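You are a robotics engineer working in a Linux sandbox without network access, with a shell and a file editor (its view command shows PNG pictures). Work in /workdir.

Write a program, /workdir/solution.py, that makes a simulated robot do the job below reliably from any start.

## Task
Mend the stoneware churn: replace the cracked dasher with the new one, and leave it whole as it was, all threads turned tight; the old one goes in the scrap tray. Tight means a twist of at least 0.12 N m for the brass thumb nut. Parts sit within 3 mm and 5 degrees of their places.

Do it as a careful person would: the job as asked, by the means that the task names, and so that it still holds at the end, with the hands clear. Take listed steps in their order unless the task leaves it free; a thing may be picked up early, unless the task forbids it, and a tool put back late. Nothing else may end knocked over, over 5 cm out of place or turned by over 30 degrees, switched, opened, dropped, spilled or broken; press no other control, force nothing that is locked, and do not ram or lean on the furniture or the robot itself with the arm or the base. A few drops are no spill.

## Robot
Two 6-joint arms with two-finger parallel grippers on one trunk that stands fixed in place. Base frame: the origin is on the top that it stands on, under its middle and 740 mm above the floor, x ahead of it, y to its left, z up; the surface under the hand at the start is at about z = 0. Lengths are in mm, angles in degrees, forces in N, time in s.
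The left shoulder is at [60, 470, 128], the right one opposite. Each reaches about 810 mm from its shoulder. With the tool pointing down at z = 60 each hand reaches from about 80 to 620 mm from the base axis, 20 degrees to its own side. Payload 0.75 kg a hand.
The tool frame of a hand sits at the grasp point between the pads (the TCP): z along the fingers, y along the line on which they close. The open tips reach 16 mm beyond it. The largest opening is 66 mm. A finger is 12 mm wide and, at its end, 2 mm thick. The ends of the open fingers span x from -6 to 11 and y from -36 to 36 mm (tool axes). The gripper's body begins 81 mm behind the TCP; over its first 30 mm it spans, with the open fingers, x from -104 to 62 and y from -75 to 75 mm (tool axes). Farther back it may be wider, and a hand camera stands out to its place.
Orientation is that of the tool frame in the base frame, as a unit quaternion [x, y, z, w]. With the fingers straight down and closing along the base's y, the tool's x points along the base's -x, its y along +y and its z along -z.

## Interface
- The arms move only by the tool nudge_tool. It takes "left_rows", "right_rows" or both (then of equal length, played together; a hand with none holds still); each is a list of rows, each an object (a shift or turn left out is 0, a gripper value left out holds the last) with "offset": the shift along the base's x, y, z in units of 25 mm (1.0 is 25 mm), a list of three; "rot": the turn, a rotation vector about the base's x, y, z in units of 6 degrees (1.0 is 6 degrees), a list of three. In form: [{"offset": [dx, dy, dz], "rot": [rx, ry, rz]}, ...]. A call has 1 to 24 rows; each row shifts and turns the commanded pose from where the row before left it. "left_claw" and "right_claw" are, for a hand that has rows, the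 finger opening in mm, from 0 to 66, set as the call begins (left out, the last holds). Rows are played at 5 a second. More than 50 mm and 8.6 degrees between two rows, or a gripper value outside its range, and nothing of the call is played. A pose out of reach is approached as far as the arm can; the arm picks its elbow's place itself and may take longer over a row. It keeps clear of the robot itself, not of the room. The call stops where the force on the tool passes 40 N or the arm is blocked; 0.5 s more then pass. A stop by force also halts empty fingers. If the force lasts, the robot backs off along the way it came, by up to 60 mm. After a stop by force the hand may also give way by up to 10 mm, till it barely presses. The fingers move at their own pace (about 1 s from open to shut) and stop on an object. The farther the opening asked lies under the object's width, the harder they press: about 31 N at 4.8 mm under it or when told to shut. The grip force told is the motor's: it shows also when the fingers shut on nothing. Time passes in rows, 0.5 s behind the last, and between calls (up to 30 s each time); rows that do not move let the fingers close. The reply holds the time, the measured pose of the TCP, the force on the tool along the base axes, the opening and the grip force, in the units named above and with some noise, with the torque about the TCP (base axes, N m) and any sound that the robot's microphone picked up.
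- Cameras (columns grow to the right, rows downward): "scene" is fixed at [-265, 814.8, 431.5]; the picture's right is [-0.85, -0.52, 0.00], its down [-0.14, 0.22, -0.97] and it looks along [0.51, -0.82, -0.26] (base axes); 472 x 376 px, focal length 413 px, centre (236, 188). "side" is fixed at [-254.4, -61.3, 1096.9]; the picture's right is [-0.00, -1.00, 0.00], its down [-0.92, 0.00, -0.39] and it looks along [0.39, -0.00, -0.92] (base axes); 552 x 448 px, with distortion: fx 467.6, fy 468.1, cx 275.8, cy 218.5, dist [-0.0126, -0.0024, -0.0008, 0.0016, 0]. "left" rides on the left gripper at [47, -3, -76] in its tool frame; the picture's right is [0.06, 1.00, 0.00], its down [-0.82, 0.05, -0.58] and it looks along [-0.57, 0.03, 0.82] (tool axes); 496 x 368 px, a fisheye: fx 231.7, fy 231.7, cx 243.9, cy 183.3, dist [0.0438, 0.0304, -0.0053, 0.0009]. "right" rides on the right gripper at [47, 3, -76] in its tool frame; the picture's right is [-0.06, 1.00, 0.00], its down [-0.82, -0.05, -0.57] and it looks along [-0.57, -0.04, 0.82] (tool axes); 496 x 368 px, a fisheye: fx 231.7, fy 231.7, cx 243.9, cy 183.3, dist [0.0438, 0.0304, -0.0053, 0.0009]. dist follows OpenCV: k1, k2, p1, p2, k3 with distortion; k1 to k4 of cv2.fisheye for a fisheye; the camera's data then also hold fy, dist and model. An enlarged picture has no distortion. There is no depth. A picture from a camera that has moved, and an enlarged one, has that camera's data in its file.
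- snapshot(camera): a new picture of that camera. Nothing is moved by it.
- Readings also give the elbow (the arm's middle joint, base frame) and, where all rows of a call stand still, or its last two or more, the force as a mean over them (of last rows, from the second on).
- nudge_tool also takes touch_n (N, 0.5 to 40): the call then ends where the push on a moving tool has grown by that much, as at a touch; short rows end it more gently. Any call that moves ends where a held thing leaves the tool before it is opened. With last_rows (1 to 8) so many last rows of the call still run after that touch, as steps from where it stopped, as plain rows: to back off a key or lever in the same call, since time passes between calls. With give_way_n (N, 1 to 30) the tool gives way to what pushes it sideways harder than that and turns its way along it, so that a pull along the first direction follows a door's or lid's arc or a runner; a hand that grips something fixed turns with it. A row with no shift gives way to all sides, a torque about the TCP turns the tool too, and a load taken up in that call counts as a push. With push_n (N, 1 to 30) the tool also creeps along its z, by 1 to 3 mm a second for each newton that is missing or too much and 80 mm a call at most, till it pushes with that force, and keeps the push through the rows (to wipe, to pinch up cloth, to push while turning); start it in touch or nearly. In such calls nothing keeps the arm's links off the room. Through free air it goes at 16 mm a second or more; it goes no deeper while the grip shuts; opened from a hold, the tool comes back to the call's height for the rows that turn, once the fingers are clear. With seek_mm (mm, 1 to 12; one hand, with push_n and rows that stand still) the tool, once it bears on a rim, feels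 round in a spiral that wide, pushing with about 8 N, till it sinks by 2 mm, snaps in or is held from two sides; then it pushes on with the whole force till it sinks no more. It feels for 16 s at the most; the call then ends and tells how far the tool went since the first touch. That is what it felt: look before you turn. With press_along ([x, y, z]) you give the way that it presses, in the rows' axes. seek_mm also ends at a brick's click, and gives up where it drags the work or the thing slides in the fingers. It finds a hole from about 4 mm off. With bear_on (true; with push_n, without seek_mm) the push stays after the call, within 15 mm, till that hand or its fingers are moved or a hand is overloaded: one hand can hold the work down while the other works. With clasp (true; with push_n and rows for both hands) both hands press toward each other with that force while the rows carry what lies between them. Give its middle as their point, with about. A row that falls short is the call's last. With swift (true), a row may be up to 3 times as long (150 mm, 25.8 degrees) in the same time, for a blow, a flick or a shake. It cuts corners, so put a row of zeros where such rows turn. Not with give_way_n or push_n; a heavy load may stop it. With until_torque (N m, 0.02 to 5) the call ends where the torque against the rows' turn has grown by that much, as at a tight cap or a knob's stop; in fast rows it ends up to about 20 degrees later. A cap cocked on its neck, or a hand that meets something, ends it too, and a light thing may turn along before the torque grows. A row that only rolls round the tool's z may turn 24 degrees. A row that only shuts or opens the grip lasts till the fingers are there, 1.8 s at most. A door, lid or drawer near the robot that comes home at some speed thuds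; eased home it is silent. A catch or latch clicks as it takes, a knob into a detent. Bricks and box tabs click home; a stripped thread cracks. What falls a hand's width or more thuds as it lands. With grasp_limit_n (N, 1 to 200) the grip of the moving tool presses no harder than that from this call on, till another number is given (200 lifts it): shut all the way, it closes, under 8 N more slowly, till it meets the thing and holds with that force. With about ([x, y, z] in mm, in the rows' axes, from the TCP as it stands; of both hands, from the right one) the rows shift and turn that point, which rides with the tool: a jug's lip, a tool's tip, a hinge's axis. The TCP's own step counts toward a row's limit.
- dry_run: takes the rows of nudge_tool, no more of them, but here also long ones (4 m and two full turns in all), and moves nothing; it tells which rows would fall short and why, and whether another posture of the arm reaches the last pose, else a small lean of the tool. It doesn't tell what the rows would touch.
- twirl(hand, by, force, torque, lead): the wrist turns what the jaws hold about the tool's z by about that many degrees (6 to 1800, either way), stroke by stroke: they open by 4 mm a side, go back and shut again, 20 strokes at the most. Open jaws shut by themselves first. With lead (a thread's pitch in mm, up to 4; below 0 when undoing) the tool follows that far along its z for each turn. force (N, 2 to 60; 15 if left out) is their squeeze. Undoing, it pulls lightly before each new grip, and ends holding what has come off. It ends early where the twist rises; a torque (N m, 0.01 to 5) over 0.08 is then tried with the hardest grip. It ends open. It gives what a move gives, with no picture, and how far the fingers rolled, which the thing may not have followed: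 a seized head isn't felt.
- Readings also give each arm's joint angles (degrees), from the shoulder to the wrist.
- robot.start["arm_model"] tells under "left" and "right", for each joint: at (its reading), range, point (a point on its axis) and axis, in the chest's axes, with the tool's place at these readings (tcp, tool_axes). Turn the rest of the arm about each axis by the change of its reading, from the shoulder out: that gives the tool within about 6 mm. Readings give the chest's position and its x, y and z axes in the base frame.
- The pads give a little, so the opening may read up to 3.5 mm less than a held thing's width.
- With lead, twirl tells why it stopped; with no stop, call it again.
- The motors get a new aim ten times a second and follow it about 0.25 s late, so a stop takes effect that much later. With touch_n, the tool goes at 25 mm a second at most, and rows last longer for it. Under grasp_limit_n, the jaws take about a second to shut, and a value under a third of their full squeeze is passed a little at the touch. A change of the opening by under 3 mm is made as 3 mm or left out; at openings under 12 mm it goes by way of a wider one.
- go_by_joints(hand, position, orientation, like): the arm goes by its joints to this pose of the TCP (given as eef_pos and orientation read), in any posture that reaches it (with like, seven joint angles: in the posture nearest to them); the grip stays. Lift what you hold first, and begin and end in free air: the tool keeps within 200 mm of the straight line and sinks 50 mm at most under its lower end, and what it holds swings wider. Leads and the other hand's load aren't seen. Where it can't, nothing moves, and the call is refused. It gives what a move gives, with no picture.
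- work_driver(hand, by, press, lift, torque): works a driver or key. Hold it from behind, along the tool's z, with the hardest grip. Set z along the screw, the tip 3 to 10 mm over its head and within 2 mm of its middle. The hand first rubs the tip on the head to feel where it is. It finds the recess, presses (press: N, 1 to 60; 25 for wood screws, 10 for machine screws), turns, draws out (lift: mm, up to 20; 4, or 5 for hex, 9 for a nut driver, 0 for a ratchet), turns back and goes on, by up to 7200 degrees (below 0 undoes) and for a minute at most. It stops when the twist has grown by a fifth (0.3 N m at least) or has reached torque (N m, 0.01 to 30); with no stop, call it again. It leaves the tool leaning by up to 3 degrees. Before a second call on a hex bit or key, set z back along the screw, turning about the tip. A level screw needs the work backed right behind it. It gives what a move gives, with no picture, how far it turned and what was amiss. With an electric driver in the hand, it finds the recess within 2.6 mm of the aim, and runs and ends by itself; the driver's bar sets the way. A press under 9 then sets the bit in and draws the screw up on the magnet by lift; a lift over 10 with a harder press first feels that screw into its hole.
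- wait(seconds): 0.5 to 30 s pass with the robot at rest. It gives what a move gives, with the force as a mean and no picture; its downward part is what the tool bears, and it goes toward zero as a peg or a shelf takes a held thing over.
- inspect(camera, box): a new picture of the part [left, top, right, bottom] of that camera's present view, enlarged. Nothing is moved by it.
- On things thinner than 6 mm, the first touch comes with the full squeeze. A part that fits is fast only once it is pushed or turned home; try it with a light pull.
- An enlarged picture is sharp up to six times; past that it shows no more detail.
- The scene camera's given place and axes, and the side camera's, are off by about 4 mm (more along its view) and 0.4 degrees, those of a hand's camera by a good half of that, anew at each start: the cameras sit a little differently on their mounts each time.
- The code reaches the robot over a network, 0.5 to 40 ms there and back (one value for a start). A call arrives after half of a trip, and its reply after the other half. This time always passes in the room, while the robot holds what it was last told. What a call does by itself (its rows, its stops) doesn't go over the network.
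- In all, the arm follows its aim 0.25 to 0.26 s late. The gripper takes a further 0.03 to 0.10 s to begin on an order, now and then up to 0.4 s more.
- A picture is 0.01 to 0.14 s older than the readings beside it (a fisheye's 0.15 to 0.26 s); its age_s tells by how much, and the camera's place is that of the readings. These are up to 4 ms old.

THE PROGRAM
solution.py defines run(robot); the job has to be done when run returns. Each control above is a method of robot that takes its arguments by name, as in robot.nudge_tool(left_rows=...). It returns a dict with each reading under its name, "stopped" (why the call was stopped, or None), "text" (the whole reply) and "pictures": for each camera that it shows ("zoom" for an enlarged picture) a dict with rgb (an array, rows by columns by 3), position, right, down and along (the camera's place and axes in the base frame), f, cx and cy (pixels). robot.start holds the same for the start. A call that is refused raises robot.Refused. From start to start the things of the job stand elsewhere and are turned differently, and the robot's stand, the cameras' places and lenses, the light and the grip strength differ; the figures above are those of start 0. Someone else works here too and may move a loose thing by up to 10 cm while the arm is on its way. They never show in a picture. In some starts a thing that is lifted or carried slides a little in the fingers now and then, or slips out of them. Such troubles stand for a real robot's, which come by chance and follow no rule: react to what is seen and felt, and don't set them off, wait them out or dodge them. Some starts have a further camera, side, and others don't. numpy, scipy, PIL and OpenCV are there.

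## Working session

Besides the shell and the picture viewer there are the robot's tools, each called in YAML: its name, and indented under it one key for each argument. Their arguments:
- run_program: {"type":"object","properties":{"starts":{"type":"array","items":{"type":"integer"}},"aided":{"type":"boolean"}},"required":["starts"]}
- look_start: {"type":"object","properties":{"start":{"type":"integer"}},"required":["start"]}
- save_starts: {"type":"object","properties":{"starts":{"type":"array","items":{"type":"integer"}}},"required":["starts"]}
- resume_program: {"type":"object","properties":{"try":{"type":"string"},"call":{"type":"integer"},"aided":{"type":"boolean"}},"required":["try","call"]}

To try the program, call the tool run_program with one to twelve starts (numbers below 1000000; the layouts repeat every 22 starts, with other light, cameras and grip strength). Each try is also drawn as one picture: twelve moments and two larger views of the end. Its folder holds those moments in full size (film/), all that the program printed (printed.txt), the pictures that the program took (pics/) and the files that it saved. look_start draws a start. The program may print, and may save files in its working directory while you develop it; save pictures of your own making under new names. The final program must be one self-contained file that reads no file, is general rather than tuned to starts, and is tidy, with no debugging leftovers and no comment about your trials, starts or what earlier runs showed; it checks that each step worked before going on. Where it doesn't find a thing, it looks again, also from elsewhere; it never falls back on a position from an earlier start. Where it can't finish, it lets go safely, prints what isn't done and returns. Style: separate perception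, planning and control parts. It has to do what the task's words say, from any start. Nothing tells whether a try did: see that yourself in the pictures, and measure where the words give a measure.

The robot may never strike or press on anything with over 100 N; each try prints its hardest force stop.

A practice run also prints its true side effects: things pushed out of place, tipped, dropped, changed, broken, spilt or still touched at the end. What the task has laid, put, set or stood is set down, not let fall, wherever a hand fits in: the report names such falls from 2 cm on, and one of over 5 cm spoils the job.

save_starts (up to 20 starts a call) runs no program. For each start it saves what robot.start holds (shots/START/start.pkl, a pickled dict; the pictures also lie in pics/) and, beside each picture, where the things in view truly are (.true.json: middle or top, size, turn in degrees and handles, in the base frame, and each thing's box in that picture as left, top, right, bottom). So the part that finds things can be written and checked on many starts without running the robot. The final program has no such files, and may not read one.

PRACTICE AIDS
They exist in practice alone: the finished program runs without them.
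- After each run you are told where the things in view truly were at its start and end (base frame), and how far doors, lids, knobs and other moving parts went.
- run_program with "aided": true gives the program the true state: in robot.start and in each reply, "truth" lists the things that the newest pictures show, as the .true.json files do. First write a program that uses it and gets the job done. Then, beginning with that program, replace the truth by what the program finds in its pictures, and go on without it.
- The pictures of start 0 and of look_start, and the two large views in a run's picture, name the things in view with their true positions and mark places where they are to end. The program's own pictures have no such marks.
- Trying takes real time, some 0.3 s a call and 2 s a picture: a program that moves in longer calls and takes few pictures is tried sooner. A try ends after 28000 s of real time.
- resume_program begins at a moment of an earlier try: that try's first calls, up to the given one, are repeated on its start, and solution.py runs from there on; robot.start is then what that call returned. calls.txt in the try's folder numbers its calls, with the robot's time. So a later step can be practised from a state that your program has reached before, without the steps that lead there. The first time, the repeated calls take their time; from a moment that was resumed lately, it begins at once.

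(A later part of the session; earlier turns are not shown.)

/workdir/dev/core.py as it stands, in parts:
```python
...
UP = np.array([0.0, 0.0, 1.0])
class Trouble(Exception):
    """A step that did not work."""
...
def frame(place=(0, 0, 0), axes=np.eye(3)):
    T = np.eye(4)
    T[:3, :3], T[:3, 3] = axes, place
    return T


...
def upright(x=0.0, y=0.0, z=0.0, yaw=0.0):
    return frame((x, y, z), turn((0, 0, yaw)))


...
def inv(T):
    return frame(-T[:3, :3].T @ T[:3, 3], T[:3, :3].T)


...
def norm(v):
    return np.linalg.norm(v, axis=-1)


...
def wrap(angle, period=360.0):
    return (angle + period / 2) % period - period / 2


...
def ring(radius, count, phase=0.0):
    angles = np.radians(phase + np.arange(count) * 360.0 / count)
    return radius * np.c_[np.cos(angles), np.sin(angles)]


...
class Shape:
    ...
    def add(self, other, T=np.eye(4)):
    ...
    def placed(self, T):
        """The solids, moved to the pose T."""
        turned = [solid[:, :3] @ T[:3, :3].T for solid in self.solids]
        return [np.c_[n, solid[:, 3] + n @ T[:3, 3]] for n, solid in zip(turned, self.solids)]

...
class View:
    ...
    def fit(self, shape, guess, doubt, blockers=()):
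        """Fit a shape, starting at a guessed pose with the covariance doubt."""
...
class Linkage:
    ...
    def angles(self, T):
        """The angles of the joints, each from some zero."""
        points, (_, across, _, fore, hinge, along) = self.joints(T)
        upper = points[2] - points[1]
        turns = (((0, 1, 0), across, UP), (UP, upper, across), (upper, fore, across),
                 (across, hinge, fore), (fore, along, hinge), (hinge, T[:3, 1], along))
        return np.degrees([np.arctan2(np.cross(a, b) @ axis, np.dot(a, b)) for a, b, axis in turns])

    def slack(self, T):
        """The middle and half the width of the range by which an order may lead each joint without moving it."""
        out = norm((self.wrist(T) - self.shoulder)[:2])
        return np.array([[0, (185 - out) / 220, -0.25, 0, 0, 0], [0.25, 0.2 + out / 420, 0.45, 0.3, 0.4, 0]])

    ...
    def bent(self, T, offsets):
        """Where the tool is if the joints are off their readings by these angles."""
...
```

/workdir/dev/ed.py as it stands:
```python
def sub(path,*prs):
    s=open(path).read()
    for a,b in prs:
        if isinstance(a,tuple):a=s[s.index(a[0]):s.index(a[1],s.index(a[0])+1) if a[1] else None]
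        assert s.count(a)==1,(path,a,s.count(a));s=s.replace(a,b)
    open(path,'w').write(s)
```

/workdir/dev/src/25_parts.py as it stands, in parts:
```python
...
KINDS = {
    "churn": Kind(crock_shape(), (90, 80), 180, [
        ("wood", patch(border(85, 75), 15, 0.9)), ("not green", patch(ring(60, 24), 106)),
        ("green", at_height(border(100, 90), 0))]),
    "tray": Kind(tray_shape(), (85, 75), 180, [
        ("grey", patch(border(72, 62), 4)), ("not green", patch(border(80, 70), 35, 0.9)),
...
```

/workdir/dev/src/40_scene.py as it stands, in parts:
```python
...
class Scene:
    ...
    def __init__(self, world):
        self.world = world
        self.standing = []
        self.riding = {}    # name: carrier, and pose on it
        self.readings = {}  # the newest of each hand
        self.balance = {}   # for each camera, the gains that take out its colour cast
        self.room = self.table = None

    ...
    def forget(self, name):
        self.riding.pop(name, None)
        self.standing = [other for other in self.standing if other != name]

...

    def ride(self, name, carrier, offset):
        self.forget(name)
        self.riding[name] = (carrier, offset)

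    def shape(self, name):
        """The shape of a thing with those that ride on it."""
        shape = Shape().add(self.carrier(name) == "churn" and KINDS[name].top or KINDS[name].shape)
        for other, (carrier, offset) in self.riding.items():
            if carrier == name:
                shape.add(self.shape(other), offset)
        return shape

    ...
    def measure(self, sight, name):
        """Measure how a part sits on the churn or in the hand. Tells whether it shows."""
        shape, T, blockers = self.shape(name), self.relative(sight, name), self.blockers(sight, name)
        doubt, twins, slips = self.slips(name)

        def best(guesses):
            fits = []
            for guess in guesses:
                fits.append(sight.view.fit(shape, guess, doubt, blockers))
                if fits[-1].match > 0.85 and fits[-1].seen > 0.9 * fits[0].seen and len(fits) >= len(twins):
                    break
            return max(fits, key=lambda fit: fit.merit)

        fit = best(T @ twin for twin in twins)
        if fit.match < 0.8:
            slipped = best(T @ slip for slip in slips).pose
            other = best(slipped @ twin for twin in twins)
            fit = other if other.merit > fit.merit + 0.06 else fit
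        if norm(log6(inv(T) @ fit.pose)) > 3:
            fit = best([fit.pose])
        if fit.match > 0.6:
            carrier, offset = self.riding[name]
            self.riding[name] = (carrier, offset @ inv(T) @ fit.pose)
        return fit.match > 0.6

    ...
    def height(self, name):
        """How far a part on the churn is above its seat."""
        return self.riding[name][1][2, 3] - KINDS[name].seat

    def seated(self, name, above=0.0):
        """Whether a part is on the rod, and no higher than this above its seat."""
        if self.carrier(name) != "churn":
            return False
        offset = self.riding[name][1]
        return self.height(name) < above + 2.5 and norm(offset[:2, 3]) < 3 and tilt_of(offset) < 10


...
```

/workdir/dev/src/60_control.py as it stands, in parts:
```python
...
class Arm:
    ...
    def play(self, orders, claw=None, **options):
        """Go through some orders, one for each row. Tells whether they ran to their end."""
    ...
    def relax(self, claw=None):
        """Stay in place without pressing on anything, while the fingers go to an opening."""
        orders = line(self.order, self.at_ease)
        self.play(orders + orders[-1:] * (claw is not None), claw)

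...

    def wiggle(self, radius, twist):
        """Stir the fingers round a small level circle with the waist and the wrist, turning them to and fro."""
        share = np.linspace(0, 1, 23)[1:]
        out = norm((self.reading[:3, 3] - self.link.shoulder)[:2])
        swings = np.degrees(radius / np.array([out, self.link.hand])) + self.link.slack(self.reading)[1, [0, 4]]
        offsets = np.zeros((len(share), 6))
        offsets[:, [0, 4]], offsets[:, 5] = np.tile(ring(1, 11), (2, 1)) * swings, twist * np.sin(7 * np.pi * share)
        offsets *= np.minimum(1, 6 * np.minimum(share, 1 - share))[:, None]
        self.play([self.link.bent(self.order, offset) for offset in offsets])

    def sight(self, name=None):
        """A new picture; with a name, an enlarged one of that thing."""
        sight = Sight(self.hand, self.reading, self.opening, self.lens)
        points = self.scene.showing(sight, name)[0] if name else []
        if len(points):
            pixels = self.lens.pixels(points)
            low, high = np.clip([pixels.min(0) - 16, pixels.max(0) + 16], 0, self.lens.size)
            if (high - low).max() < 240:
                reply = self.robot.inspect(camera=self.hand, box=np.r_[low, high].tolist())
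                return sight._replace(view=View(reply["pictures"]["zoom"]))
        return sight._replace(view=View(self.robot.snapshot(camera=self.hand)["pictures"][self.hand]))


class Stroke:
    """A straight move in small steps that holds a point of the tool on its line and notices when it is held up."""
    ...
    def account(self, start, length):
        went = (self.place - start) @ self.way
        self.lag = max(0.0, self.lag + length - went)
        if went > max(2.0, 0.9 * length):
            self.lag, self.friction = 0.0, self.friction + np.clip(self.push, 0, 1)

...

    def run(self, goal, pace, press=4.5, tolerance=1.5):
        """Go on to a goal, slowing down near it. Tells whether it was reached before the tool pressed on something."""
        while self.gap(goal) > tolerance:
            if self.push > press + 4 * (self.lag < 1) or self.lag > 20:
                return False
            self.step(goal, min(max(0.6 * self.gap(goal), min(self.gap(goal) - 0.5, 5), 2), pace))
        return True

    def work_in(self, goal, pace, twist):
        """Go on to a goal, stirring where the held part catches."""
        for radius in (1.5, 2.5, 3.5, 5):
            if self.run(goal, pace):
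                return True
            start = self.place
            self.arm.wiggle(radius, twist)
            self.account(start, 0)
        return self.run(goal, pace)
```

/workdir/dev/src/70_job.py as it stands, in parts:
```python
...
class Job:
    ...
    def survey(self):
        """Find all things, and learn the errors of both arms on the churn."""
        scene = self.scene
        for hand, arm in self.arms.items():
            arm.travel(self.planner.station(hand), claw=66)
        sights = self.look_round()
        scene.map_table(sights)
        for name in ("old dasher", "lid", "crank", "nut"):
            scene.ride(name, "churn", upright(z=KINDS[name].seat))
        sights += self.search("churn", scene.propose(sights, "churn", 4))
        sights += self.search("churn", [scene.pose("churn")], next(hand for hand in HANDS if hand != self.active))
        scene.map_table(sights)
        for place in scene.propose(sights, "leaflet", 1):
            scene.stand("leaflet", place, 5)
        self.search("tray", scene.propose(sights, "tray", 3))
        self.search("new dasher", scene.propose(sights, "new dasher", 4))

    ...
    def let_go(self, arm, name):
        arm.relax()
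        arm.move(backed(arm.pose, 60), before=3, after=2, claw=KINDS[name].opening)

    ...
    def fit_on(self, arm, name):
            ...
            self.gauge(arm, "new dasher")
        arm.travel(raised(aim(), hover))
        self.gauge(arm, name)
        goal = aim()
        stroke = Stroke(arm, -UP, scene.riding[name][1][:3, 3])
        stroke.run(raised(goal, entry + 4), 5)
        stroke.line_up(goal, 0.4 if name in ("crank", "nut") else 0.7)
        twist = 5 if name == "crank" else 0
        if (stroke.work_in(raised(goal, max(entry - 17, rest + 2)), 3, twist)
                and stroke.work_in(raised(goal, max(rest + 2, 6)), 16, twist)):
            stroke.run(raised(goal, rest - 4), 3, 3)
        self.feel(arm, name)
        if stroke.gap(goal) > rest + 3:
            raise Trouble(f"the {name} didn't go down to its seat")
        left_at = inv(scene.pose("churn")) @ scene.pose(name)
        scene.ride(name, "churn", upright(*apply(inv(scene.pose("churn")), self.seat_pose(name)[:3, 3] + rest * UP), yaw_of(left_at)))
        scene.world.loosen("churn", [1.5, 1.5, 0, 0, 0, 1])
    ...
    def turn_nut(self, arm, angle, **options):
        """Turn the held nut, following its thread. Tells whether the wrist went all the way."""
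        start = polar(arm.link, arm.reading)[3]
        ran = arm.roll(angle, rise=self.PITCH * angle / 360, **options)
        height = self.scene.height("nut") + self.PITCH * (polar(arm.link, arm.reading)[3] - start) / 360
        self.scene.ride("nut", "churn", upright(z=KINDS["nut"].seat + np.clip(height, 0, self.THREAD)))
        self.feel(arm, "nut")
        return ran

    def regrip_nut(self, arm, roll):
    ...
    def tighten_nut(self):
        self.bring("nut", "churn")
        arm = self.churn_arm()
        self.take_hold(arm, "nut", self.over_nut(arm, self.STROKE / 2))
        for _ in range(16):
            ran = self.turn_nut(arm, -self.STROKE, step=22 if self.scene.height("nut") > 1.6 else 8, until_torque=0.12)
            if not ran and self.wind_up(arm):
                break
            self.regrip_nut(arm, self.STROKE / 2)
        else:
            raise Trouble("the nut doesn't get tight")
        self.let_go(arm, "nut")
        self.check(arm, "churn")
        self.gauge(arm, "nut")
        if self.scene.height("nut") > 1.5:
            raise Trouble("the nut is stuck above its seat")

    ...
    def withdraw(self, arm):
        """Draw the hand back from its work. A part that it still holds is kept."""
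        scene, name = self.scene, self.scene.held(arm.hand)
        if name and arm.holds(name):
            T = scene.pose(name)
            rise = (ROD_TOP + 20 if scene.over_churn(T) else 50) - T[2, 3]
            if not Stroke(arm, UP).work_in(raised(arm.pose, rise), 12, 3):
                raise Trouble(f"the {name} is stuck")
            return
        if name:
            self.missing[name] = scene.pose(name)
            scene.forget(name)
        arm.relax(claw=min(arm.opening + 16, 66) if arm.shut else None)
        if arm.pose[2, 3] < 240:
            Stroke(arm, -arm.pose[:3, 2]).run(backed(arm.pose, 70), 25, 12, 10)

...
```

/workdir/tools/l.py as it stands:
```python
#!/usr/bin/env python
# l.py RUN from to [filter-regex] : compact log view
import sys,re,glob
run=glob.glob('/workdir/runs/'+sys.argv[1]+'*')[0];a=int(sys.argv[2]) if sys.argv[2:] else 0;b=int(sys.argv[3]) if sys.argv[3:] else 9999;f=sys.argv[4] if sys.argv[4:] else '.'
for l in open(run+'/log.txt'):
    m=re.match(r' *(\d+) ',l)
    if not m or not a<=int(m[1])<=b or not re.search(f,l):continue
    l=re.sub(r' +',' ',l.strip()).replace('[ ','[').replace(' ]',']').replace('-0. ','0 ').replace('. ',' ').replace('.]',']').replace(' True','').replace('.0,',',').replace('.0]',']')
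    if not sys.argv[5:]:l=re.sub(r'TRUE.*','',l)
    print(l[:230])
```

```bash
cd /workdir/dev; python ../tools/l.py 022_start37 222 262 | cut -c1-150
```

```text
222  r travel <[197.6 -108.1 252.1]|-74 t9.5> F [5 11 5] Tz 0.09 op 21.1
223 # measure new dasher m 0.88 s 0.82 <[197.8 -109.8 166.8]|103 t0.2> d [-0.2 0 0.1 0 0 0.1] off <[15.7 0.7 83.9]|-177 t9.7> 
224  r s5.0 <[198.7 -107.2 246.8]|-74 t9.4> [6 10 5] gap 4.4 [-0.9 0.2] lag 0.0 push -0
225  r s3.9 <[197.5 -106 243.4]|-74 t9.5> [5 10 4] gap 0.9 [0.1 -1.3] lag 0.4 push -2
226  r s0.0 <[197.6 -108.7 242.9]|-74 t8.9> [3 7 0] gap 127.5 [0.1 2.4] lag 0.0 push -5
227  r s0.0 <[198.3 -108.3 242.9]|-74 t9.0> [5 11 4] gap 127.5 [-0.7 1.8] lag 0.0 push -1
228  r s0.0 <[198.3 -107.2 243.2]|-74 t9.3> [5 10 4] gap 127.7 [-0.8 0.2] lag 0.2 push -1
229  r s0.0 <[196.9 -106.5 243.3]|-74 t9.8> [3 7 3] gap 127.9 [1.3 -1.1] lag 0.4 push -2
230  r s0.0 <[199.2 -108.6 241.7]|-74 t9.1> [5 9 2] gap 126.3 [-1.7 2] lag 0.0 push -4
231  r s3.0 <[198.1 -107.2 240.5]|-74 t9.5> [4 10 5] gap 19.1 [-0.1 0.1] lag 1.8 push -1
232  r s3.0 <[197.9 -107.4 237.3]|-74 t9.5> [4 9 5] gap 15.9 [0.1 0.4] lag 0.0 push -0
233  r s3.0 <[197.7 -107.6 233.6]|-74 t9.6> [5 11 5] gap 12.2 [0.4 0.4] lag 0.0 push -0
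234  r s3.0 <[197.6 -106.5 230.7]|-74 t9.9> [4 10 3] gap 9.3 [0.5 -1.2] lag 0.0 push -2
235  r s3.0 <[198.1 -107.9 228.2]|-74 t9.5> [6 11 7] gap 6.8 [-0.3 0.6] lag 0.5 push 1
236  r s3.0 <[197.8 -108.1 228.3]|-74 t9.9> [4 8 8] gap 6.8 [-0.2 0.2] lag 3.5 push 2
237  r s3.0 <[197.5 -107.9 228.2]|-74 t10.3> [4 8 11] gap 6.7 [-0.1 -0.5] lag 6.5 push 5
238  r wiggle <[197.5 -107.7 228]|-74 t10.8> F [3 7 8] Tz 0.06 op 20.9
239  r s3.0 <[197.5 -108.4 227.9]|-74 t10.7> [0 -2 7] gap 6.4 [0.1 -0.6] lag 9.1 push 1
240  r s3.0 <[197.7 -108.6 227.9]|-74 t10.6> [1 0 12] gap 6.4 [-0.2 -0.3] lag 12.1 push 6
241  r wiggle <[199 -108.8 225.8]|-74 t10.3> F [1 1 13] Tz -0.02 op 19.7
242  r s3.0 <[198.4 -107.9 225.8]|-74 t10.4> [2 0 16] gap 4.3 [-0.8 -0.7] lag 3.0 push 9
243  r wiggle <[198 -105.2 224]|-74 t11.0> F [1 3 15] Tz 0.05 op 19.7
244  r wiggle <[198.3 -104.9 221.5]|-74 t10.9> F [2 0 8] Tz -0.05 op 19.7
245  r s16.0 <[197.4 -104.3 220.9]|-74 t12.2> [3 6 30] gap 99.4 [-0.2 -7] lag 15.4 push 23
246  r wiggle <[197.7 -104.7 219.9]|-74 t12.3> F [1 4 29] Tz -0.03 op 19.7
247  r wiggle <[198.6 -105.2 219.8]|-74 t12.4> F [2 3 29] Tz -0.01 op 19.9
248  r wiggle <[198.4 -104.8 219.8]|-74 t12.4> F [1 0 24] Tz -0.07 op 19.9
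249  r wiggle <[198.4 -104.7 219.8]|-74 t12.7> F [2 3 24] Tz -0.02 op 19.9
249 ! fit_on Trouble("the new dasher didn't go down to its seat")
249 ! bring Trouble("the new dasher didn't go down to its seat")
249 > recover new dasher
249 > withdraw right
250  r s12.0 <[198.9 -103.6 220.1]|-74 t11.0> [-5 -8 -3] gap 38.1 [-0.5 -1.1] lag 11.7 push -6
251  r s12.0 <[198.9 -104.7 227.9]|-74 t10.9> [0 0 -8] gap 30.3 [-0.5 -0.1] lag 15.9 push -1
252  r s12.0 <[198 -106.6 238.9]|-74 t11.7> [0 1 -7] gap 19.3 [0.4 1.8] lag 0.0 push -2
253  r s11.6 <[197.9 -105.5 250]|-74 t12.3> [0 0 -8] gap 8.3 [0.5 0.8] lag 0.0 push -1
254  r s5.0 <[198.6 -104.8 257.3]|-74 t12.7> [0 0 -8] gap 1.0 [-0.2 0.1] lag 0.0 push -1
254 > locate new dasher
255 # measure new dasher m 0.94 s 0.69 <[199.8 -106.5 179.9]|83 t0.4> d [-4.4 1.6 8.1 0.9 3.1 -20.1] off <[18.6 2.4 75.2]|-157 t12.6> 
255 > bring new dasher churn
255 > fit_on right new dasher
255 > regard right churn <[197.4 -107.2 254.6]|-54 t12.6>
256  r travel <[91.8 -247.5 251.5]|-54 t12.3> F [3 8 4] Tz -0.07 op 19.7
257 # observe churn m 0.82 s 0.89 <[198.6 -108.6 0.2]|103 t0.1> d [0.2 0 0 0 0 0.1] 
257 < regard sight
258  r travel <[196.8 -107.9 240.2]|-54 t12.2> F [-5 -10 -7] Tz -0.07 op 19.7
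259 # measure new dasher m 0.97 s 0.69 <[198 -110.1 162.5]|103 t0.5> d [0.1 -0.7 -0.2 -0.6 -0.1 0.2] off <[18.8 1.8 75.3]|-157 t12.6> 
260  r s4.9 <[196.8 -106.8 235.3]|-54 t12.2> [0 2 6] gap 0.5 [0.4 0.3] lag 0.0 push 0
261  r s3.0 <[197.1 -106.1 230]|-54 t12.3> [1 3 6] gap 16.2 [0.2 -0.5] lag 0.0 push -0
262  r s3.0 <[198 -106.8 227.3]|-54 t12.0> [0 2 5] gap 13.5 [-1.1 0.4] lag 0.3 push -1
```

```bash
cd /workdir/dev; for r in /workdir/runs/02[0-2]*; do echo $r; grep -c wiggle $r/log.txt; done; python ../tools/l.py 022_start31 0 999 'fit_on|wiggle' | cut -c1-150;  python ../tools/l.py 022_start37 0 999 'fit_on|wiggle' | cut -c1-150
```

```text
/workdir/runs/020_start2
0
/workdir/runs/020_start4
1
/workdir/runs/021_start15
0
/workdir/runs/021_start5
5
/workdir/runs/022_start31
5
/workdir/runs/022_start37
11
189 > fit_on right new dasher
238 > fit_on left lid
252  l wiggle <[208.9 5.9 166.1]|108 t1.2> F [3 -10 8] Tz 0.02 op 45.4
254  l wiggle <[209.5 5.8 163.3]|108 t2.3> F [-3 1 14] Tz -0.04 op 45.4
255  l wiggle <[211.7 6.2 148.1]|109 t1.3> F [-1 4 -1] Tz -0.01 op 45.4
281 > fit_on left crank
300  l wiggle <[209.8 8.5 153.4]|74 t0.8> F [-3 10 -3] Tz -0.05 op 33.6
324 > fit_on left nut
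342  l wiggle <[211 6.1 166.5]|93 t0.8> F [2 -5 16] Tz 0.04 op 25.4
219 > fit_on right new dasher
238  r wiggle <[197.5 -107.7 228]|-74 t10.8> F [3 7 8] Tz 0.06 op 20.9
241  r wiggle <[199 -108.8 225.8]|-74 t10.3> F [1 1 13] Tz -0.02 op 19.7
243  r wiggle <[198 -105.2 224]|-74 t11.0> F [1 3 15] Tz 0.05 op 19.7
244  r wiggle <[198.3 -104.9 221.5]|-74 t10.9> F [2 0 8] Tz -0.05 op 19.7
246  r wiggle <[197.7 -104.7 219.9]|-74 t12.3> F [1 4 29] Tz -0.03 op 19.7
247  r wiggle <[198.6 -105.2 219.8]|-74 t12.4> F [2 3 29] Tz -0.01 op 19.9
248  r wiggle <[198.4 -104.8 219.8]|-74 t12.4> F [1 0 24] Tz -0.07 op 19.9
249  r wiggle <[198.4 -104.7 219.8]|-74 t12.7> F [2 3 24] Tz -0.02 op 19.9
249 ! fit_on Trouble("the new dasher didn't go down to its seat")
255 > fit_on right new dasher
266  r wiggle <[198 -106.7 220.5]|-54 t12.9> F [3 4 16] Tz 0.09 op 19.7
267  r wiggle <[197.2 -106.9 217.5]|-54 t12.4> F [-1 1 6] Tz -0.05 op 19.7
299 > fit_on right lid
341 > fit_on right crank
359  r wiggle <[197.8 -109 154.7]|-77 t0.8> F [0 -2 -1] Tz -0.05 op 33.6
364 ! fit_on Trouble("the churn doesn't show where it was")
391 > fit_on right nut
```

```bash
cd /workdir/dev; python ../tools/l.py 022_start37 262 280 | cut -c1-130; echo; python ../tools/l.py 022_start31 240 262 | cut -c1-130; echo;  python ../tools/l.py 022_start31 286 305 | cut -c1-130; echo;  python ../tools/l.py 022_start31 328 347 | cut -c1-130
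```

```text
262  r s3.0 <[198 -106.8 227.3]|-54 t12.0> [0 2 5] gap 13.5 [-1.1 0.4] lag 0.3 push -1
263  r s3.0 <[197.2 -106.9 224.6]|-54 t12.2> [0 1 5] gap 10.8 [0.1 0.5] lag 0.0 push -1
264  r s3.0 <[197.9 -106.1 221.8]|-54 t12.3> [0 1 5] gap 8.0 [-0.8 -0.5] lag 0.0 push -0
265  r s3.0 <[197.5 -106.2 220.4]|-54 t12.5> [4 5 16] gap 6.6 [-0.1 -0.6] lag 1.6 push 10
266  r wiggle <[198 -106.7 220.5]|-54 t12.9> F [3 4 16] Tz 0.09 op 19.7
267  r wiggle <[197.2 -106.9 217.5]|-54 t12.4> F [-1 1 6] Tz -0.05 op 19.7
268  r s3.0 <[197.3 -107 213.6]|-54 t12.4> [1 3 5] gap -0.2 [0.4 0.6] lag 0.0 push -1
269  r s16.0 <[197.4 -107.1 198.6]|-54 t12.4> [0 0 3] gap 84.8 [0.3 0.6] lag 0.0 push -2
270  r s16.0 <[197.3 -106.7 181.8]|-54 t12.5> [0 -1 6] gap 68.0 [0.8 0.3] lag 0.0 push 0
271  r s16.0 <[197.4 -106.5 165.4]|-54 t12.4> [-1 -2 7] gap 51.6 [0.5 0.1] lag 0.0 push 0
272  r s16.0 <[197.4 -106.5 149.6]|-54 t12.4> [-1 -2 6] gap 35.8 [0.6 0.1] lag 0.0 push -1
273  r s16.0 <[197.1 -106.6 133.1]|-54 t12.3> [-1 -2 5] gap 19.3 [0.7 0.3] lag 0.0 push -2
274  r s11.6 <[197.3 -106.4 122.2]|-54 t12.4> [-1 -1 6] gap 8.5 [0.5 -0] lag 0.0 push -1
275  r s5.1 <[197.4 -106.3 115.8]|-54 t12.4> [-2 -3 6] gap 2.0 [0.4 -0.2] lag 0.0 push -1
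276  r s2.0 <[197.4 -106.3 113.5]|-54 t12.4> [-2 -2 7] gap -0.3 [0.4 -0.2] lag 0.0 push 0
277  r s3.0 <[197.8 -106.4 111]|-54 t12.3> [0 -1 6] gap 7.2 [-0.4 -0] lag 0.4 push -1
278  r s3.0 <[197.7 -106.3 108.2]|-54 t12.3> [0 0 14] gap 4.5 [-0.2 -0.2] lag 0.0 push 6
279  r s3.0 <[197.6 -106.2 108.2]|-54 t12.4> [0 -1 18] gap 4.4 [0 -0.4] lag 3.0 push 10
279 > let_go right new dasher
280  r relax <[197.5 -106.2 108.2]|-54 t12.4> F [-1 -1 -1] Tz -0.04 op 19.7

240 # observe churn m 0.85 s 0.61 <[209.8 9.1 -0.1]|-102 t0.1> d [-1.2 1.5 -0.1 0 0 -0.6] 
240 < regard sight
241 # measure new dasher m 0.97 s 0.86 <[209.7 8.9 29.8]|78 t0.1> d [-0.1 0.2 -0.1 0 0 -0.4] off <[0.1 0 29.9]|-180 t0.1> 
242  l travel <[208.6 6.8 197.8]|109 t1.2> F [-5 14 -8] Tz -0.01 op 45.4
243 # measure lid m 0.90 s 0.68 <[207.5 9.8 161]|-101 t0.8> d [-0.1 0 0.1 -0.1 -0.1 -0] off <[2.4 -0.2 36.8]|-150 t0.8> 
244  l s3.7 <[212 6.9 187.4]|109 t1.4> [1 -2 3] gap -6.2 [-1.7 -1.2] lag 0.0 push -3
245  l s0.0 <[211.9 3.5 187.3]|109 t0.4> [2 -3 3] gap 50.6 [-1.5 2.9] lag 0.0 push -2
246  l s0.0 <[209.1 7.5 184.7]|109 t1.7> [0 -3 2] gap 48.0 [1.7 -1.9] lag 0.0 push -4
247  l s0.0 <[210.9 6.2 183.5]|109 t1.3> [-1 4 -1] gap 46.9 [-0.4 -0.4] lag 0.0 push -6
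248  l s3.0 <[211.2 5.7 178.6]|109 t1.2> [1 -1 2] gap 6.0 [-0.8 0.1] lag 0.0 push -3
249  l s3.0 <[210.9 5.7 174.5]|109 t1.4> [2 -4 3] gap 1.9 [-0.3 0] lag 0.0 push -2
250  l s2.0 <[209.3 5.8 167.3]|109 t1.4> [6 -16 2] gap -5.3 [1.4 -0] lag 0.0 push -4
251  l s14.8 <[209.2 6.5 166.2]|109 t0.7> [2 -11 10] gap 23.5 [0.8 0.3] lag 13.6 push 5
252  l wiggle <[208.9 5.9 166.1]|108 t1.2> F [3 -10 8] Tz 0.02 op 45.4
253  l s14.0 <[209.1 5.6 163.8]|109 t1.9> [-1 -3 18] gap 21.1 [0.6 1.9] lag 25.2 push 12
254  l wiggle <[209.5 5.8 163.3]|108 t2.3> F [-3 1 14] Tz -0.04 op 45.4
255  l wiggle <[211.7 6.2 148.1]|109 t1.3> F [-1 4 -1] Tz -0.01 op 45.4
256  l s4.9 <[210 6.1 142.6]|109 t0.8> [2 -4 3] gap -0.1 [0 0.5] lag 0.0 push -3
257  l s3.0 <[209.9 6.2 139.6]|109 t0.8> [0 -2 3] gap 6.9 [0.1 0.5] lag 0.0 push -2
258  l s3.0 <[210 6.2 136.9]|109 t0.7> [2 -4 5] gap 4.2 [0.1 0.6] lag 0.0 push -0
259  l s3.0 <[210.4 5.9 135.4]|109 t0.8> [0 -6 8] gap 2.7 [-0.4 0.8] lag 1.5 push 2
260  l s2.2 <[210.6 6 134.9]|109 t0.9> [3 -10 14] gap 2.1 [-0.6 0.9] lag 3.1 push 8
260 > let_go left lid
261  l relax <[210.5 6 135]|109 t1.0> F [2 -7 2] Tz 0.02 op 45.4
262  l let_go <[209.8 8 193.6]|109 t0.9> F [1 0 -6] Tz -0.07 op 64.5

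286 # measure crank m 0.84 s 0.85 <[210.5 7.2 162.9]|-104 t0.4> d [0 -0.1 0 -0.3 -0.1 -0] off <[0.9 0 17.5]|179 t0.3> 
287  l s5.0 <[209.8 6.1 175.7]|75 t0.3> [6 -17 3] gap 13.3 [0 1.2] lag 0.0 push -3
288  l s5.0 <[210.4 6.3 172.3]|75 t0.1> [5 -15 4] gap 9.9 [-0.7 1] lag 1.6 push -2
289  l s5.0 <[209 7 167.5]|75 t0.4> [5 -15 3] gap 5.1 [0.9 0.3] lag 0.0 push -3
290  l s4.6 <[210.4 6.6 160.2]|75 t0.0> [4 -10 0] gap -2.1 [-0.6 0.7] lag 0.0 push -6
291  l s0.0 <[208.8 7.4 160.6]|75 t0.4> [2 -4 -3] gap 14.2 [1.1 -0.1] lag 0.3 push -8
292  l s0.0 <[210 5.9 160.9]|75 t0.4> [2 -5 -2] gap 14.6 [-0.3 1.6] lag 0.7 push -7
293  l s0.0 <[209.7 7 161.1]|75 t0.3> [2 -6 -2] gap 14.7 [0 0.3] lag 0.8 push -7
294  l s3.0 <[209.7 6.5 159.9]|75 t0.2> [5 -13 3] gap 11.6 [0 0.8] lag 2.7 push -3
295  l s3.0 <[209.7 7.1 158]|75 t0.4> [5 -14 4] gap 9.7 [-0.1 0.3] lag 3.8 push -1
296  l s3.0 <[209.7 7.1 158]|75 t0.6> [5 -13 6] gap 9.7 [-0.1 0.4] lag 6.8 push 0
297  l s3.0 <[209.7 7.2 158.1]|75 t1.2> [4 -12 8] gap 9.7 [-0.1 0.4] lag 9.8 push 3
298  l s3.0 <[209.6 7.4 157.8]|75 t1.3> [5 -12 10] gap 9.4 [-0.1 0.3] lag 12.5 push 4
299  l s3.0 <[209.5 7.5 157.4]|75 t1.4> [5 -14 14] gap 9.1 [0 0.2] lag 15.2 push 8
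300  l wiggle <[209.8 8.5 153.4]|74 t0.8> F [-3 10 -3] Tz -0.05 op 33.6
301  l s3.0 <[209.8 7.6 149.7]|75 t0.9> [2 -2 4] gap 1.3 [-0.3 -0] lag 0.0 push -2
302  l s3.0 <[210.1 7.2 146]|75 t1.0> [2 -4 8] gap 3.6 [-0.6 0.4] lag 0.0 push 2
303  l s3.0 <[210.2 7.1 145.9]|75 t1.1> [2 -6 14] gap 3.5 [-0.7 0.6] lag 2.9 push 7
303 > let_go left crank
304  l relax <[210.1 7 145.9]|75 t1.2> F [3 -8 4] Tz -0.01 op 33.6
305  l let_go <[209.5 8.6 206.6]|75 t1.0> F [-4 14 -5] Tz 0.02 op 49.6

328 # measure nut m 0.90 s 0.72 <[210.6 9.3 163.6]|93 t0.4> d [0 -0.1 -0.1 -0.2 0.1 0] off <[1.8 -0.1 19.3]|-0 t0.6> 
329  l s5.0 <[210.2 7.3 175.3]|93 t0.9> [4 -17 2] gap -0.9 [-1 -0.8] lag 0.0 push -3
330  l s0.0 <[208.1 6.1 175.2]|93 t0.1> [1 -5 -3] gap 14.1 [1.3 0.6] lag 0.0 push -9
331  l s0.0 <[210.4 5.7 175.5]|93 t0.7> [4 -11 1] gap 14.4 [-1.2 1] lag 0.3 push -4
332  l s0.0 <[209.4 6.1 175.7]|93 t0.4> [3 -11 0] gap 14.6 [-0.1 0.6] lag 0.5 push -6
333  l s0.0 <[209 6.9 175.8]|93 t0.4> [2 -7 -2] gap 14.7 [0.3 -0.3] lag 0.6 push -8
334  l s0.0 <[209.4 6.2 176]|93 t0.4> [1 -4 -3] gap 14.9 [-0.1 0.5] lag 0.8 push -9
335  l s3.0 <[209.5 6.4 172]|93 t0.5> [5 -15 4] gap 2.8 [-0.2 0.3] lag 0.0 push -2
336  l s2.3 <[209.5 6.6 172]|93 t0.9> [5 -14 7] gap 2.8 [-0.3 0.3] lag 2.3 push 2
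337  l s2.3 <[209.3 7.2 172.1]|93 t0.9> [5 -15 8] gap 2.9 [-0.1 -0.3] lag 4.7 push 3
338  l s2.4 <[209.3 7.4 172]|93 t1.0> [-1 1 6] gap 2.8 [-0.1 -0.5] lag 7.0 push 1
339  l s2.3 <[209.3 7.4 172]|93 t0.7> [-4 10 1] gap 2.8 [0 -0.6] lag 9.3 push -4
340  l s2.3 <[209.6 6.7 172]|93 t0.7> [-5 16 6] gap 2.8 [-0.3 0.1] lag 11.6 push 0
341  l s2.3 <[209.6 6.1 171.6]|93 t0.9> [0 -1 16] gap 2.4 [-0.4 0.8] lag 13.5 push 11
342  l wiggle <[211 6.1 166.5]|93 t0.8> F [2 -5 16] Tz 0.04 op 25.4
342 > let_go left nut
343  l relax <[210.9 6.1 166.6]|93 t0.8> F [2 -6 0] Tz 0.04 op 25.4
344  l let_go <[210.1 8.4 226.5]|93 t0.8> F [-5 15 -7] Tz 0.00 op 40.3
345 # observe churn m 0.81 s 0.86 <[209.6 8.9 -0.1]|-102 t0.2> d [-0.1 0 0 0 0 -0.1] 
346 # measure nut m 0.70 s 1.00 <[209.9 8.7 148.8]|93 t2.6> d [0.1 -0.7 0.9 2.8 0 -0] off <[-0.3 0.7 148.9]|-165 t2.8> 
346 > take_hold left nut <[210.3 9 167.8]|-102 t0.0>
346 > regard left churn <[210.3 9 222.8]|-102 t0.0> 40
```

```bash
cd /workdir/dev; export OMP_NUM_THREADS=1 OPENBLAS_NUM_THREADS=1; cat t_lead2.py; python t_lead2.py 022_start37 222 237; python t_lead2.py 022_start31 242 251;  python t_lead2.py 022_start31 328 341
```

```text
# t_lead2.py RUN a b: the orders and readings, joint by joint
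import sys;from data import *
run=sys.argv[1];a,b=int(sys.argv[2]),int(sys.argv[3])
t=read_tape(f'/workdir/runs/{run}/tape.pkl');st=t[0][2];W=World(st)
rd=lambda r,h:frame(r[h+'_eef_pos'],Rotation.from_quat(r[h+'_orientation']).as_matrix())
O={h:rd(st,h) for h in HANDS};prev={}
np.set_printoptions(precision=2,suppress=True,linewidth=220)
for n,(name,kw,r) in enumerate(t):
    h=None
    if name=='go_by_joints':
        h=kw['hand'];O[h]=frame(kw['position'],Rotation.from_quat(kw['orientation']).as_matrix())
    if name=='nudge_tool':
        h='left' if 'left_rows' in kw else 'right'
        for row in kw[h+'_rows']:O[h]=frame(O[h][:3,3]+25*np.array(row['offset']),turn(6*np.array(row['rot']))@O[h][:3,:3])
        if r['stopped']:O[h]=rd(r,h)
    if h:
        L=W.links[h];R=rd(r,h);qo,qr=L.angles(O[h]),L.angles(R);m,w=L.slack(R)
        if a<=n<=b and h in prev:print(n,h[0],'dO',wrap(qo-prev[h][0])[:5],'dR',wrap(qr-prev[h][1])[:5],'lead',(wrap(qo-qr)-m)[:5],'w%.2f'%w[1],(O[h]-R)[:3,3].round(1))
        prev[h]=qo,qr
222 r dO [ 21.02 -21.59  32.96  -2.82 -13.69] dR [ 20.86 -22.14  32.89  -2.44 -13.4 ] lead [ 0.1  -1.01  0.18 -0.21 -0.37] w1.06 [-1.  -2.4 12.5]
224 r dO [ 0.02 -0.07  1.18 -0.1  -1.26] dR [ 0.11  0.05  0.93 -0.4  -1.17] lead [ 0.01 -1.14  0.44  0.1  -0.46] w1.06 [-1.6 -2.7 12.1]
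225 r dO [-0.   -0.03  0.78  0.3  -0.71] dR [ 0.28 -0.06  0.75 -0.07 -0.95] lead [-0.28 -1.11  0.46  0.47 -0.23] w1.06 [-1.3 -3.5 11.8]
226 r dO [-0.01 -0.   -0.03 -0.81  0.78] dR [-0.07 -0.05  0.07 -0.22  0.61] lead [-0.22 -1.06  0.36 -0.12 -0.06] w1.06 [ 0.1 -4.3 11.7]
227 r dO [-0.01  0.01  0.03  0.52 -0.69] dR [-0.06  0.05 -0.05 -0.02 -0.1 ] lead [-0.17 -1.1   0.44  0.42 -0.65] w1.06 [-1.2 -1.9 12. ]
228 r dO [-0.    0.01  0.02  0.29 -0.3 ] dR [ 0.05 -0.05  0.05  0.04 -0.36] lead [-0.22 -1.05  0.42  0.67 -0.59] w1.06 [-1.7 -1.7 11.9]
229 r dO [-0.    0.01 -0.    0.19  0.03] dR [-0.13 -0.07  0.11  0.72 -0.15] lead [-0.09 -0.97  0.31  0.15 -0.42] w1.06 [-0.9 -2.2 11.7]
230 r dO [ 0.01 -0.01 -0.02 -0.72  0.79] dR [-0.06  0.05  0.16 -0.75  0.17] lead [-0.02 -1.03  0.13  0.17  0.2 ] w1.06 [-2.1 -3.5 12.8]
231 r dO [-0.   -0.02  0.84  0.53 -1.34] dR [ 0.02  0.02  0.26  0.42 -0.48] lead [-0.04 -1.06  0.71  0.28 -0.66] w1.06 [-1.8 -2.4 10.2]
232 r dO [-0.   -0.01  0.59  0.05 -0.57] dR [ 0.01 -0.09  0.72 -0.   -0.64] lead [-0.06 -0.99  0.58  0.33 -0.59] w1.06 [-1.7 -2.  10.4]
233 r dO [-0.02  0.01  0.57  0.06 -0.62] dR [-0.05 -0.07  0.8   0.13 -0.74] lead [-0.03 -0.91  0.35  0.26 -0.47] w1.06 [-1.4 -1.5 11.1]
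234 r dO [-0.01  0.02  0.56  0.   -0.66] dR [-0.02  0.02  0.56  0.22 -0.82] lead [-0.02 -0.91  0.35  0.05 -0.31] w1.06 [-1.  -2.2 11. ]
235 r dO [ 0.01 -0.01  0.55 -0.47 -0.39] dR [ 0.01 -0.09  0.54 -0.32 -0.29] lead [-0.02 -0.83  0.35 -0.1  -0.41] w1.06 [-0.3 -1.9 10.4]
236 r dO [ 0.01 -0.    0.6   0.42 -0.69] dR [ 0.03 -0.37  0.49  0.01 -0.6 ] lead [-0.04 -0.47  0.47  0.31 -0.51] w1.05 [-1.2 -0.8  7.5]
237 r dO [-0.01  0.03  0.55  0.09 -0.57] dR [ 0.03 -0.22  0.32  0.05 -0.46] lead [-0.08 -0.23  0.7   0.34 -0.63] w1.05 [-1.  -0.8  4.6]
242 l dO [ 18.61  21.09 -29.37  -0.35   8.26] dR [ 18.11  21.45 -29.24  -0.49   8.06] lead [ 0.25  1.14 -1.23  0.01  0.69] w1.37 [ 2.6 -0.8  9.9]
244 l dO [ 0.   -0.1   2.42  0.58 -2.1 ] dR [ 0.22  0.03  1.94  0.41 -1.93] lead [ 0.04  1.01 -0.75  0.18  0.52] w1.37 [ 1.2 -0.5  8.6]
245 l dO [-0.01 -0.02  0.01 -0.85 -0.96] dR [ 0.04 -0.02  0.04 -0.42 -0.96] lead [-0.01  1.01 -0.78 -0.25  0.52] w1.37 [-0.6 -1.2  8.8]
246 l dO [-0.01 -0.06  1.2  -0.09  0.68] dR [-0.06  0.02  0.49 -0.27  0.9 ] lead [ 0.03  0.93 -0.07 -0.07  0.3 ] w1.38 [-0.1  0.5  5.7]
247 l dO [-0.01 -0.04  0.05  0.56 -1.2 ] dR [ 0.    0.05  0.13  0.37 -0.62] lead [ 0.02  0.84 -0.14  0.13 -0.28] w1.38 [ 1.1 -1.4  6.9]
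248 l dO [-0.02 -0.14  1.25 -0.41 -0.82] dR [-0.01 -0.01  0.96  0.07 -1.03] lead [ 0.01  0.72  0.15 -0.35 -0.06] w1.38 [-1.1 -0.3  6.4]
249 l dO [-0.02 -0.15  1.   -0.11 -0.95] dR [ 0.03  0.1   0.62 -0.14 -0.54] lead [-0.04  0.47  0.53 -0.32 -0.47] w1.38 [-1.4 -0.4  6.6]
250 l dO [-0.19 -1.7   0.82  0.04 -0.78] dR [-0.08 -0.07  1.5  -0.24 -1.32] lead [-0.15 -1.16 -0.14 -0.04  0.07] w1.38 [-1.7  0.6 24.1]
251 l dO [-0.03 -0.12  3.49  0.63 -3.56] dR [-0.18 -1.68  2.95  0.47 -3.1 ] lead [-0.    0.36  0.4   0.11 -0.38] w1.36 [ 0.4 -0.   7.9]
329 l dO [ 0.   -0.05  1.5  -0.51 -1.39] dR [ 0.01 -0.12  1.65 -0.1  -1.58] lead [ 0.09 -0.99 -0.29 -0.51  0.21] w1.36 [-1.4  0.9 23.1]
330 l dO [ 0.   -0.01  0.02 -0.31 -0.62] dR [ 0.03 -0.15  0.24 -0.74 -0.42] lead [ 0.06 -0.85 -0.51 -0.08  0.01] w1.36 [ 0.3 -0.2 23.2]
331 l dO [-0.01  0.01 -0.01  0.66  0.05] dR [-0.01  0.13 -0.27  0.63 -0.02] lead [ 0.07 -0.97 -0.25 -0.05  0.07] w1.36 [ 0.1  1.  22.9]
332 l dO [-0.    0.   -0.01 -0.39  0.56] dR [ 0.03 -0.1   0.12 -0.32  0.05] lead [ 0.03 -0.87 -0.38 -0.12  0.58] w1.36 [-0.8  2.  22.6]
333 l dO [-0.    0.01 -0.02  0.02  0.17] dR [-0.01  0.   -0.03 -0.02  0.28] lead [ 0.04 -0.87 -0.38 -0.08  0.46] w1.36 [-0.5  1.7 22.5]
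334 l dO [ 0.   -0.01  0.    0.06 -0.84] dR [ 0.01 -0.02  0.    0.02 -0.23] lead [ 0.03 -0.85 -0.38 -0.05 -0.15] w1.36 [ 0.2 -0.3 22.5]
335 l dO [-0.   -0.01  1.3   0.01 -0.6 ] dR [-0.01 -0.13  0.97  0.06 -0.94] lead [ 0.04 -0.74 -0.05 -0.1   0.2 ] w1.36 [-0.5  1.5 19.7]
336 l dO [-0.   -0.01  0.82 -0.03 -0.82] dR [-0.01 -0.46  0.76  0.05 -0.81] lead [ 0.04 -0.29  0.01 -0.18  0.18] w1.36 [-0.6  1.1 15.5]
337 l dO [-0.02  0.19  0.44 -0.03 -0.02] dR [ 0.   -0.15  0.22 -0.   -0.08] lead [ 0.03  0.04  0.22 -0.2   0.24] w1.36 [-1.   1.6 11.4]
338 l dO [-0.02  1.25 -0.1  -0.01  0.06] dR [ 0.02 -0.17  0.3  -0.04 -0.29] lead [-0.01  1.46 -0.18 -0.17  0.58] w1.35 [-0.8  0.2  1.4]
339 l dO [-0.03  0.5  -0.51  0.01  0.34] dR [ 0.03  0.29 -0.47 -0.08  0.54] lead [-0.07  1.68 -0.22 -0.08  0.38] w1.36 [-0.7 -0.8 -0.2]
340 l dO [-0.03  0.24  0.06  0.01 -0.84] dR [ 0.01  0.18 -0.29 -0.    0.11] lead [-0.11  1.74  0.13 -0.07 -0.57] w1.36 [-0.3 -2.9 -2.5]
341 l dO [-0.01  0.06  0.52 -0.05 -0.26] dR [-0.07 -0.03  0.12  0.12 -0.29] lead [-0.05  1.83  0.53 -0.24 -0.54] w1.36 [-0.8 -1.5 -5.4]
```

```bash
cd /workdir/dev; cat > /tmp/e1.py <<'EOF'
from ed import sub
sub('src/40_scene.py',
('''        self.riding = {}    # name: carrier, and pose on it
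''','''        self.riding = {}    # name: carrier, and pose on it
        self.loose = set()  # riders that haven't been measured since they were moved
'''),
('''    def ride(self, name, carrier, offset):
        self.forget(name)
        self.riding[name] = (carrier, offset)
''','''    def ride(self, name, carrier, offset, loose=True):
        self.forget(name)
        self.riding[name] = (carrier, offset)
        (self.loose.add if loose else self.loose.discard)(name)
'''),
('''        """The shape of a thing with those that ride on it."""
''','''        """The shape of a thing with those that ride on it; loose ones only hide it."""
'''),
('''            if carrier == name:
                shape.add(self.shape(other), offset)
''','''            if carrier == name and other in self.loose:
                shape.solids += self.shape(other).placed(offset)
            elif carrier == name:
                shape.add(self.shape(other), offset)
'''),
('''            self.riding[name] = (carrier, offset @ inv(T) @ fit.pose)
''','''            self.ride(name, carrier, offset @ inv(T) @ fit.pose, loose=False)
'''))
sub('src/70_job.py',
('''            scene.ride(name, "churn", upright(z=KINDS[name].seat))
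        sights +=''','''            scene.ride(name, "churn", upright(z=KINDS[name].seat), loose=name == "old dasher")
        sights +='''),
('''        self.scene.ride("nut", "churn", upright(z=KINDS["nut"].seat + np.clip(height, 0, self.THREAD)))
''','''        self.scene.ride("nut", "churn", upright(z=KINDS["nut"].seat + np.clip(height, 0, self.THREAD)))
        if height < 1.5:
            self.scene.loose.add("crank")
'''),
('step=22 if self.scene.height("nut") > 1.6 else 8','step=22 if self.scene.height("nut") > 2.2 else 8'),
('''        if self.scene.height("nut") > 1.5:
            raise Trouble("the nut is stuck above its seat")''','''        if not self.scene.seated("nut"):
            raise Trouble("the nut is stuck above its seat")'''),
('max(entry - 17, rest + 2)','max(entry - 33, rest + 2)'),
('''            if not Stroke(arm, UP).work_in(''','''            arm.relax()
            if not Stroke(arm, UP).work_in('''),
)
sub('src/60_control.py',
(('    def wiggle(self','    def sight(self'),'''    def stir(self, way, radius, twist):
        """Ease off along a way and press on again, while the waist and the wrist move the fingers to and fro across it."""
        link, share = self.link, np.linspace(0, 1, 25)
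        lead, onward = (wrap(link.angles(T) - link.angles(self.reading)) for T in (self.order, frame(way) @ self.reading))
        levers = np.array([norm((self.reading[:3, 3] - link.shoulder)[:2]), link.hand])
        swings = np.sin(6 * np.pi * share)[:, None] * ring(1, 48)[:25] * np.degrees(radius / levers)
        offsets = lead + np.outer(5 * share[1:] - 4, onward)
        offsets[:, [0, 4]] = swings[1:] + np.sign(np.diff(swings, axis=0)) * link.slack(self.reading)[1, [0, 4]]
        offsets[:, 3], offsets[:, 5] = 0, twist * np.sin(8 * np.pi * share[1:])
        self.play([link.bent(self.reading, offset) for offset in offsets])

'''),
('''    def run(self, goal, pace, press=4.5, tolerance=1.5):''','''    def run(self, goal, pace, press=4.5, tolerance=1.5, lag=20.0):'''),
('''or self.lag > 20:''','''or self.lag > lag:'''),
(('        for radius in (1.5, 2.5, 3.5, 5):','        return self.run(goal, pace)'),'''        for radius in (2, 2.5, 3, 4, 5, 3):
            if self.run(goal, pace, lag=pace + 2.5):
                return True
            start = self.place
            self.arm.stir(self.way, radius, twist)
            self.account(start, 1)
'''))
EOF
python /tmp/e1.py; tail -14 src/60_control.py; cat ed.py; ls /workdir/runs/022_start37 | head -20; cat build.py
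```

```text
            if self.push > press + 4 * (self.lag < 1) or self.lag > 20:
                return False
            self.step(goal, min(max(0.6 * self.gap(goal), min(self.gap(goal) - 0.5, 5), 2), pace))
        return True

    def work_in(self, goal, pace, twist):
        """Go on to a goal, stirring where the held part catches."""
        for radius in (1.5, 2.5, 3.5, 5):
            if self.run(goal, pace):
                return True
            start = self.place
            self.arm.wiggle(radius, twist)
            self.account(start, 0)
        return self.run(goal, pace)
def sub(path,*prs):
    s=open(path).read()
    for a,b in prs:
        if isinstance(a,tuple):a=s[s.index(a[0]):s.index(a[1],s.index(a[0])+1) if a[1] else None]
        assert s.count(a)==1,(path,a,s.count(a));s=s.replace(a,b)
    open(path,'w').write(s)
calls.txt
film
film.png
log.txt
pics
printed.txt
solution.py
tape.pkl
wall.txt
import sys,glob
# build.py [extra files...] -> /workdir/solution.py
parts=[open(f).read().strip('\n') for f in sorted(glob.glob('/workdir/dev/src/*.py'))]
parts+=[open(f).read().strip('\n') for f in sys.argv[1:]]
open('/workdir/solution.py','w').write('\n\n\n'.join(parts)+'\n')
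open('/workdir/dev/core.py','w').write('\n\n\n'.join(open(f).read().strip('\n') for f in sorted(glob.glob('/workdir/dev/src/*.py')))+'\n')Traceback (most recent call last):
  File "/tmp/e1.py", line 1, in <module>
    from ed import sub
ModuleNotFoundError: No module named 'ed'
```

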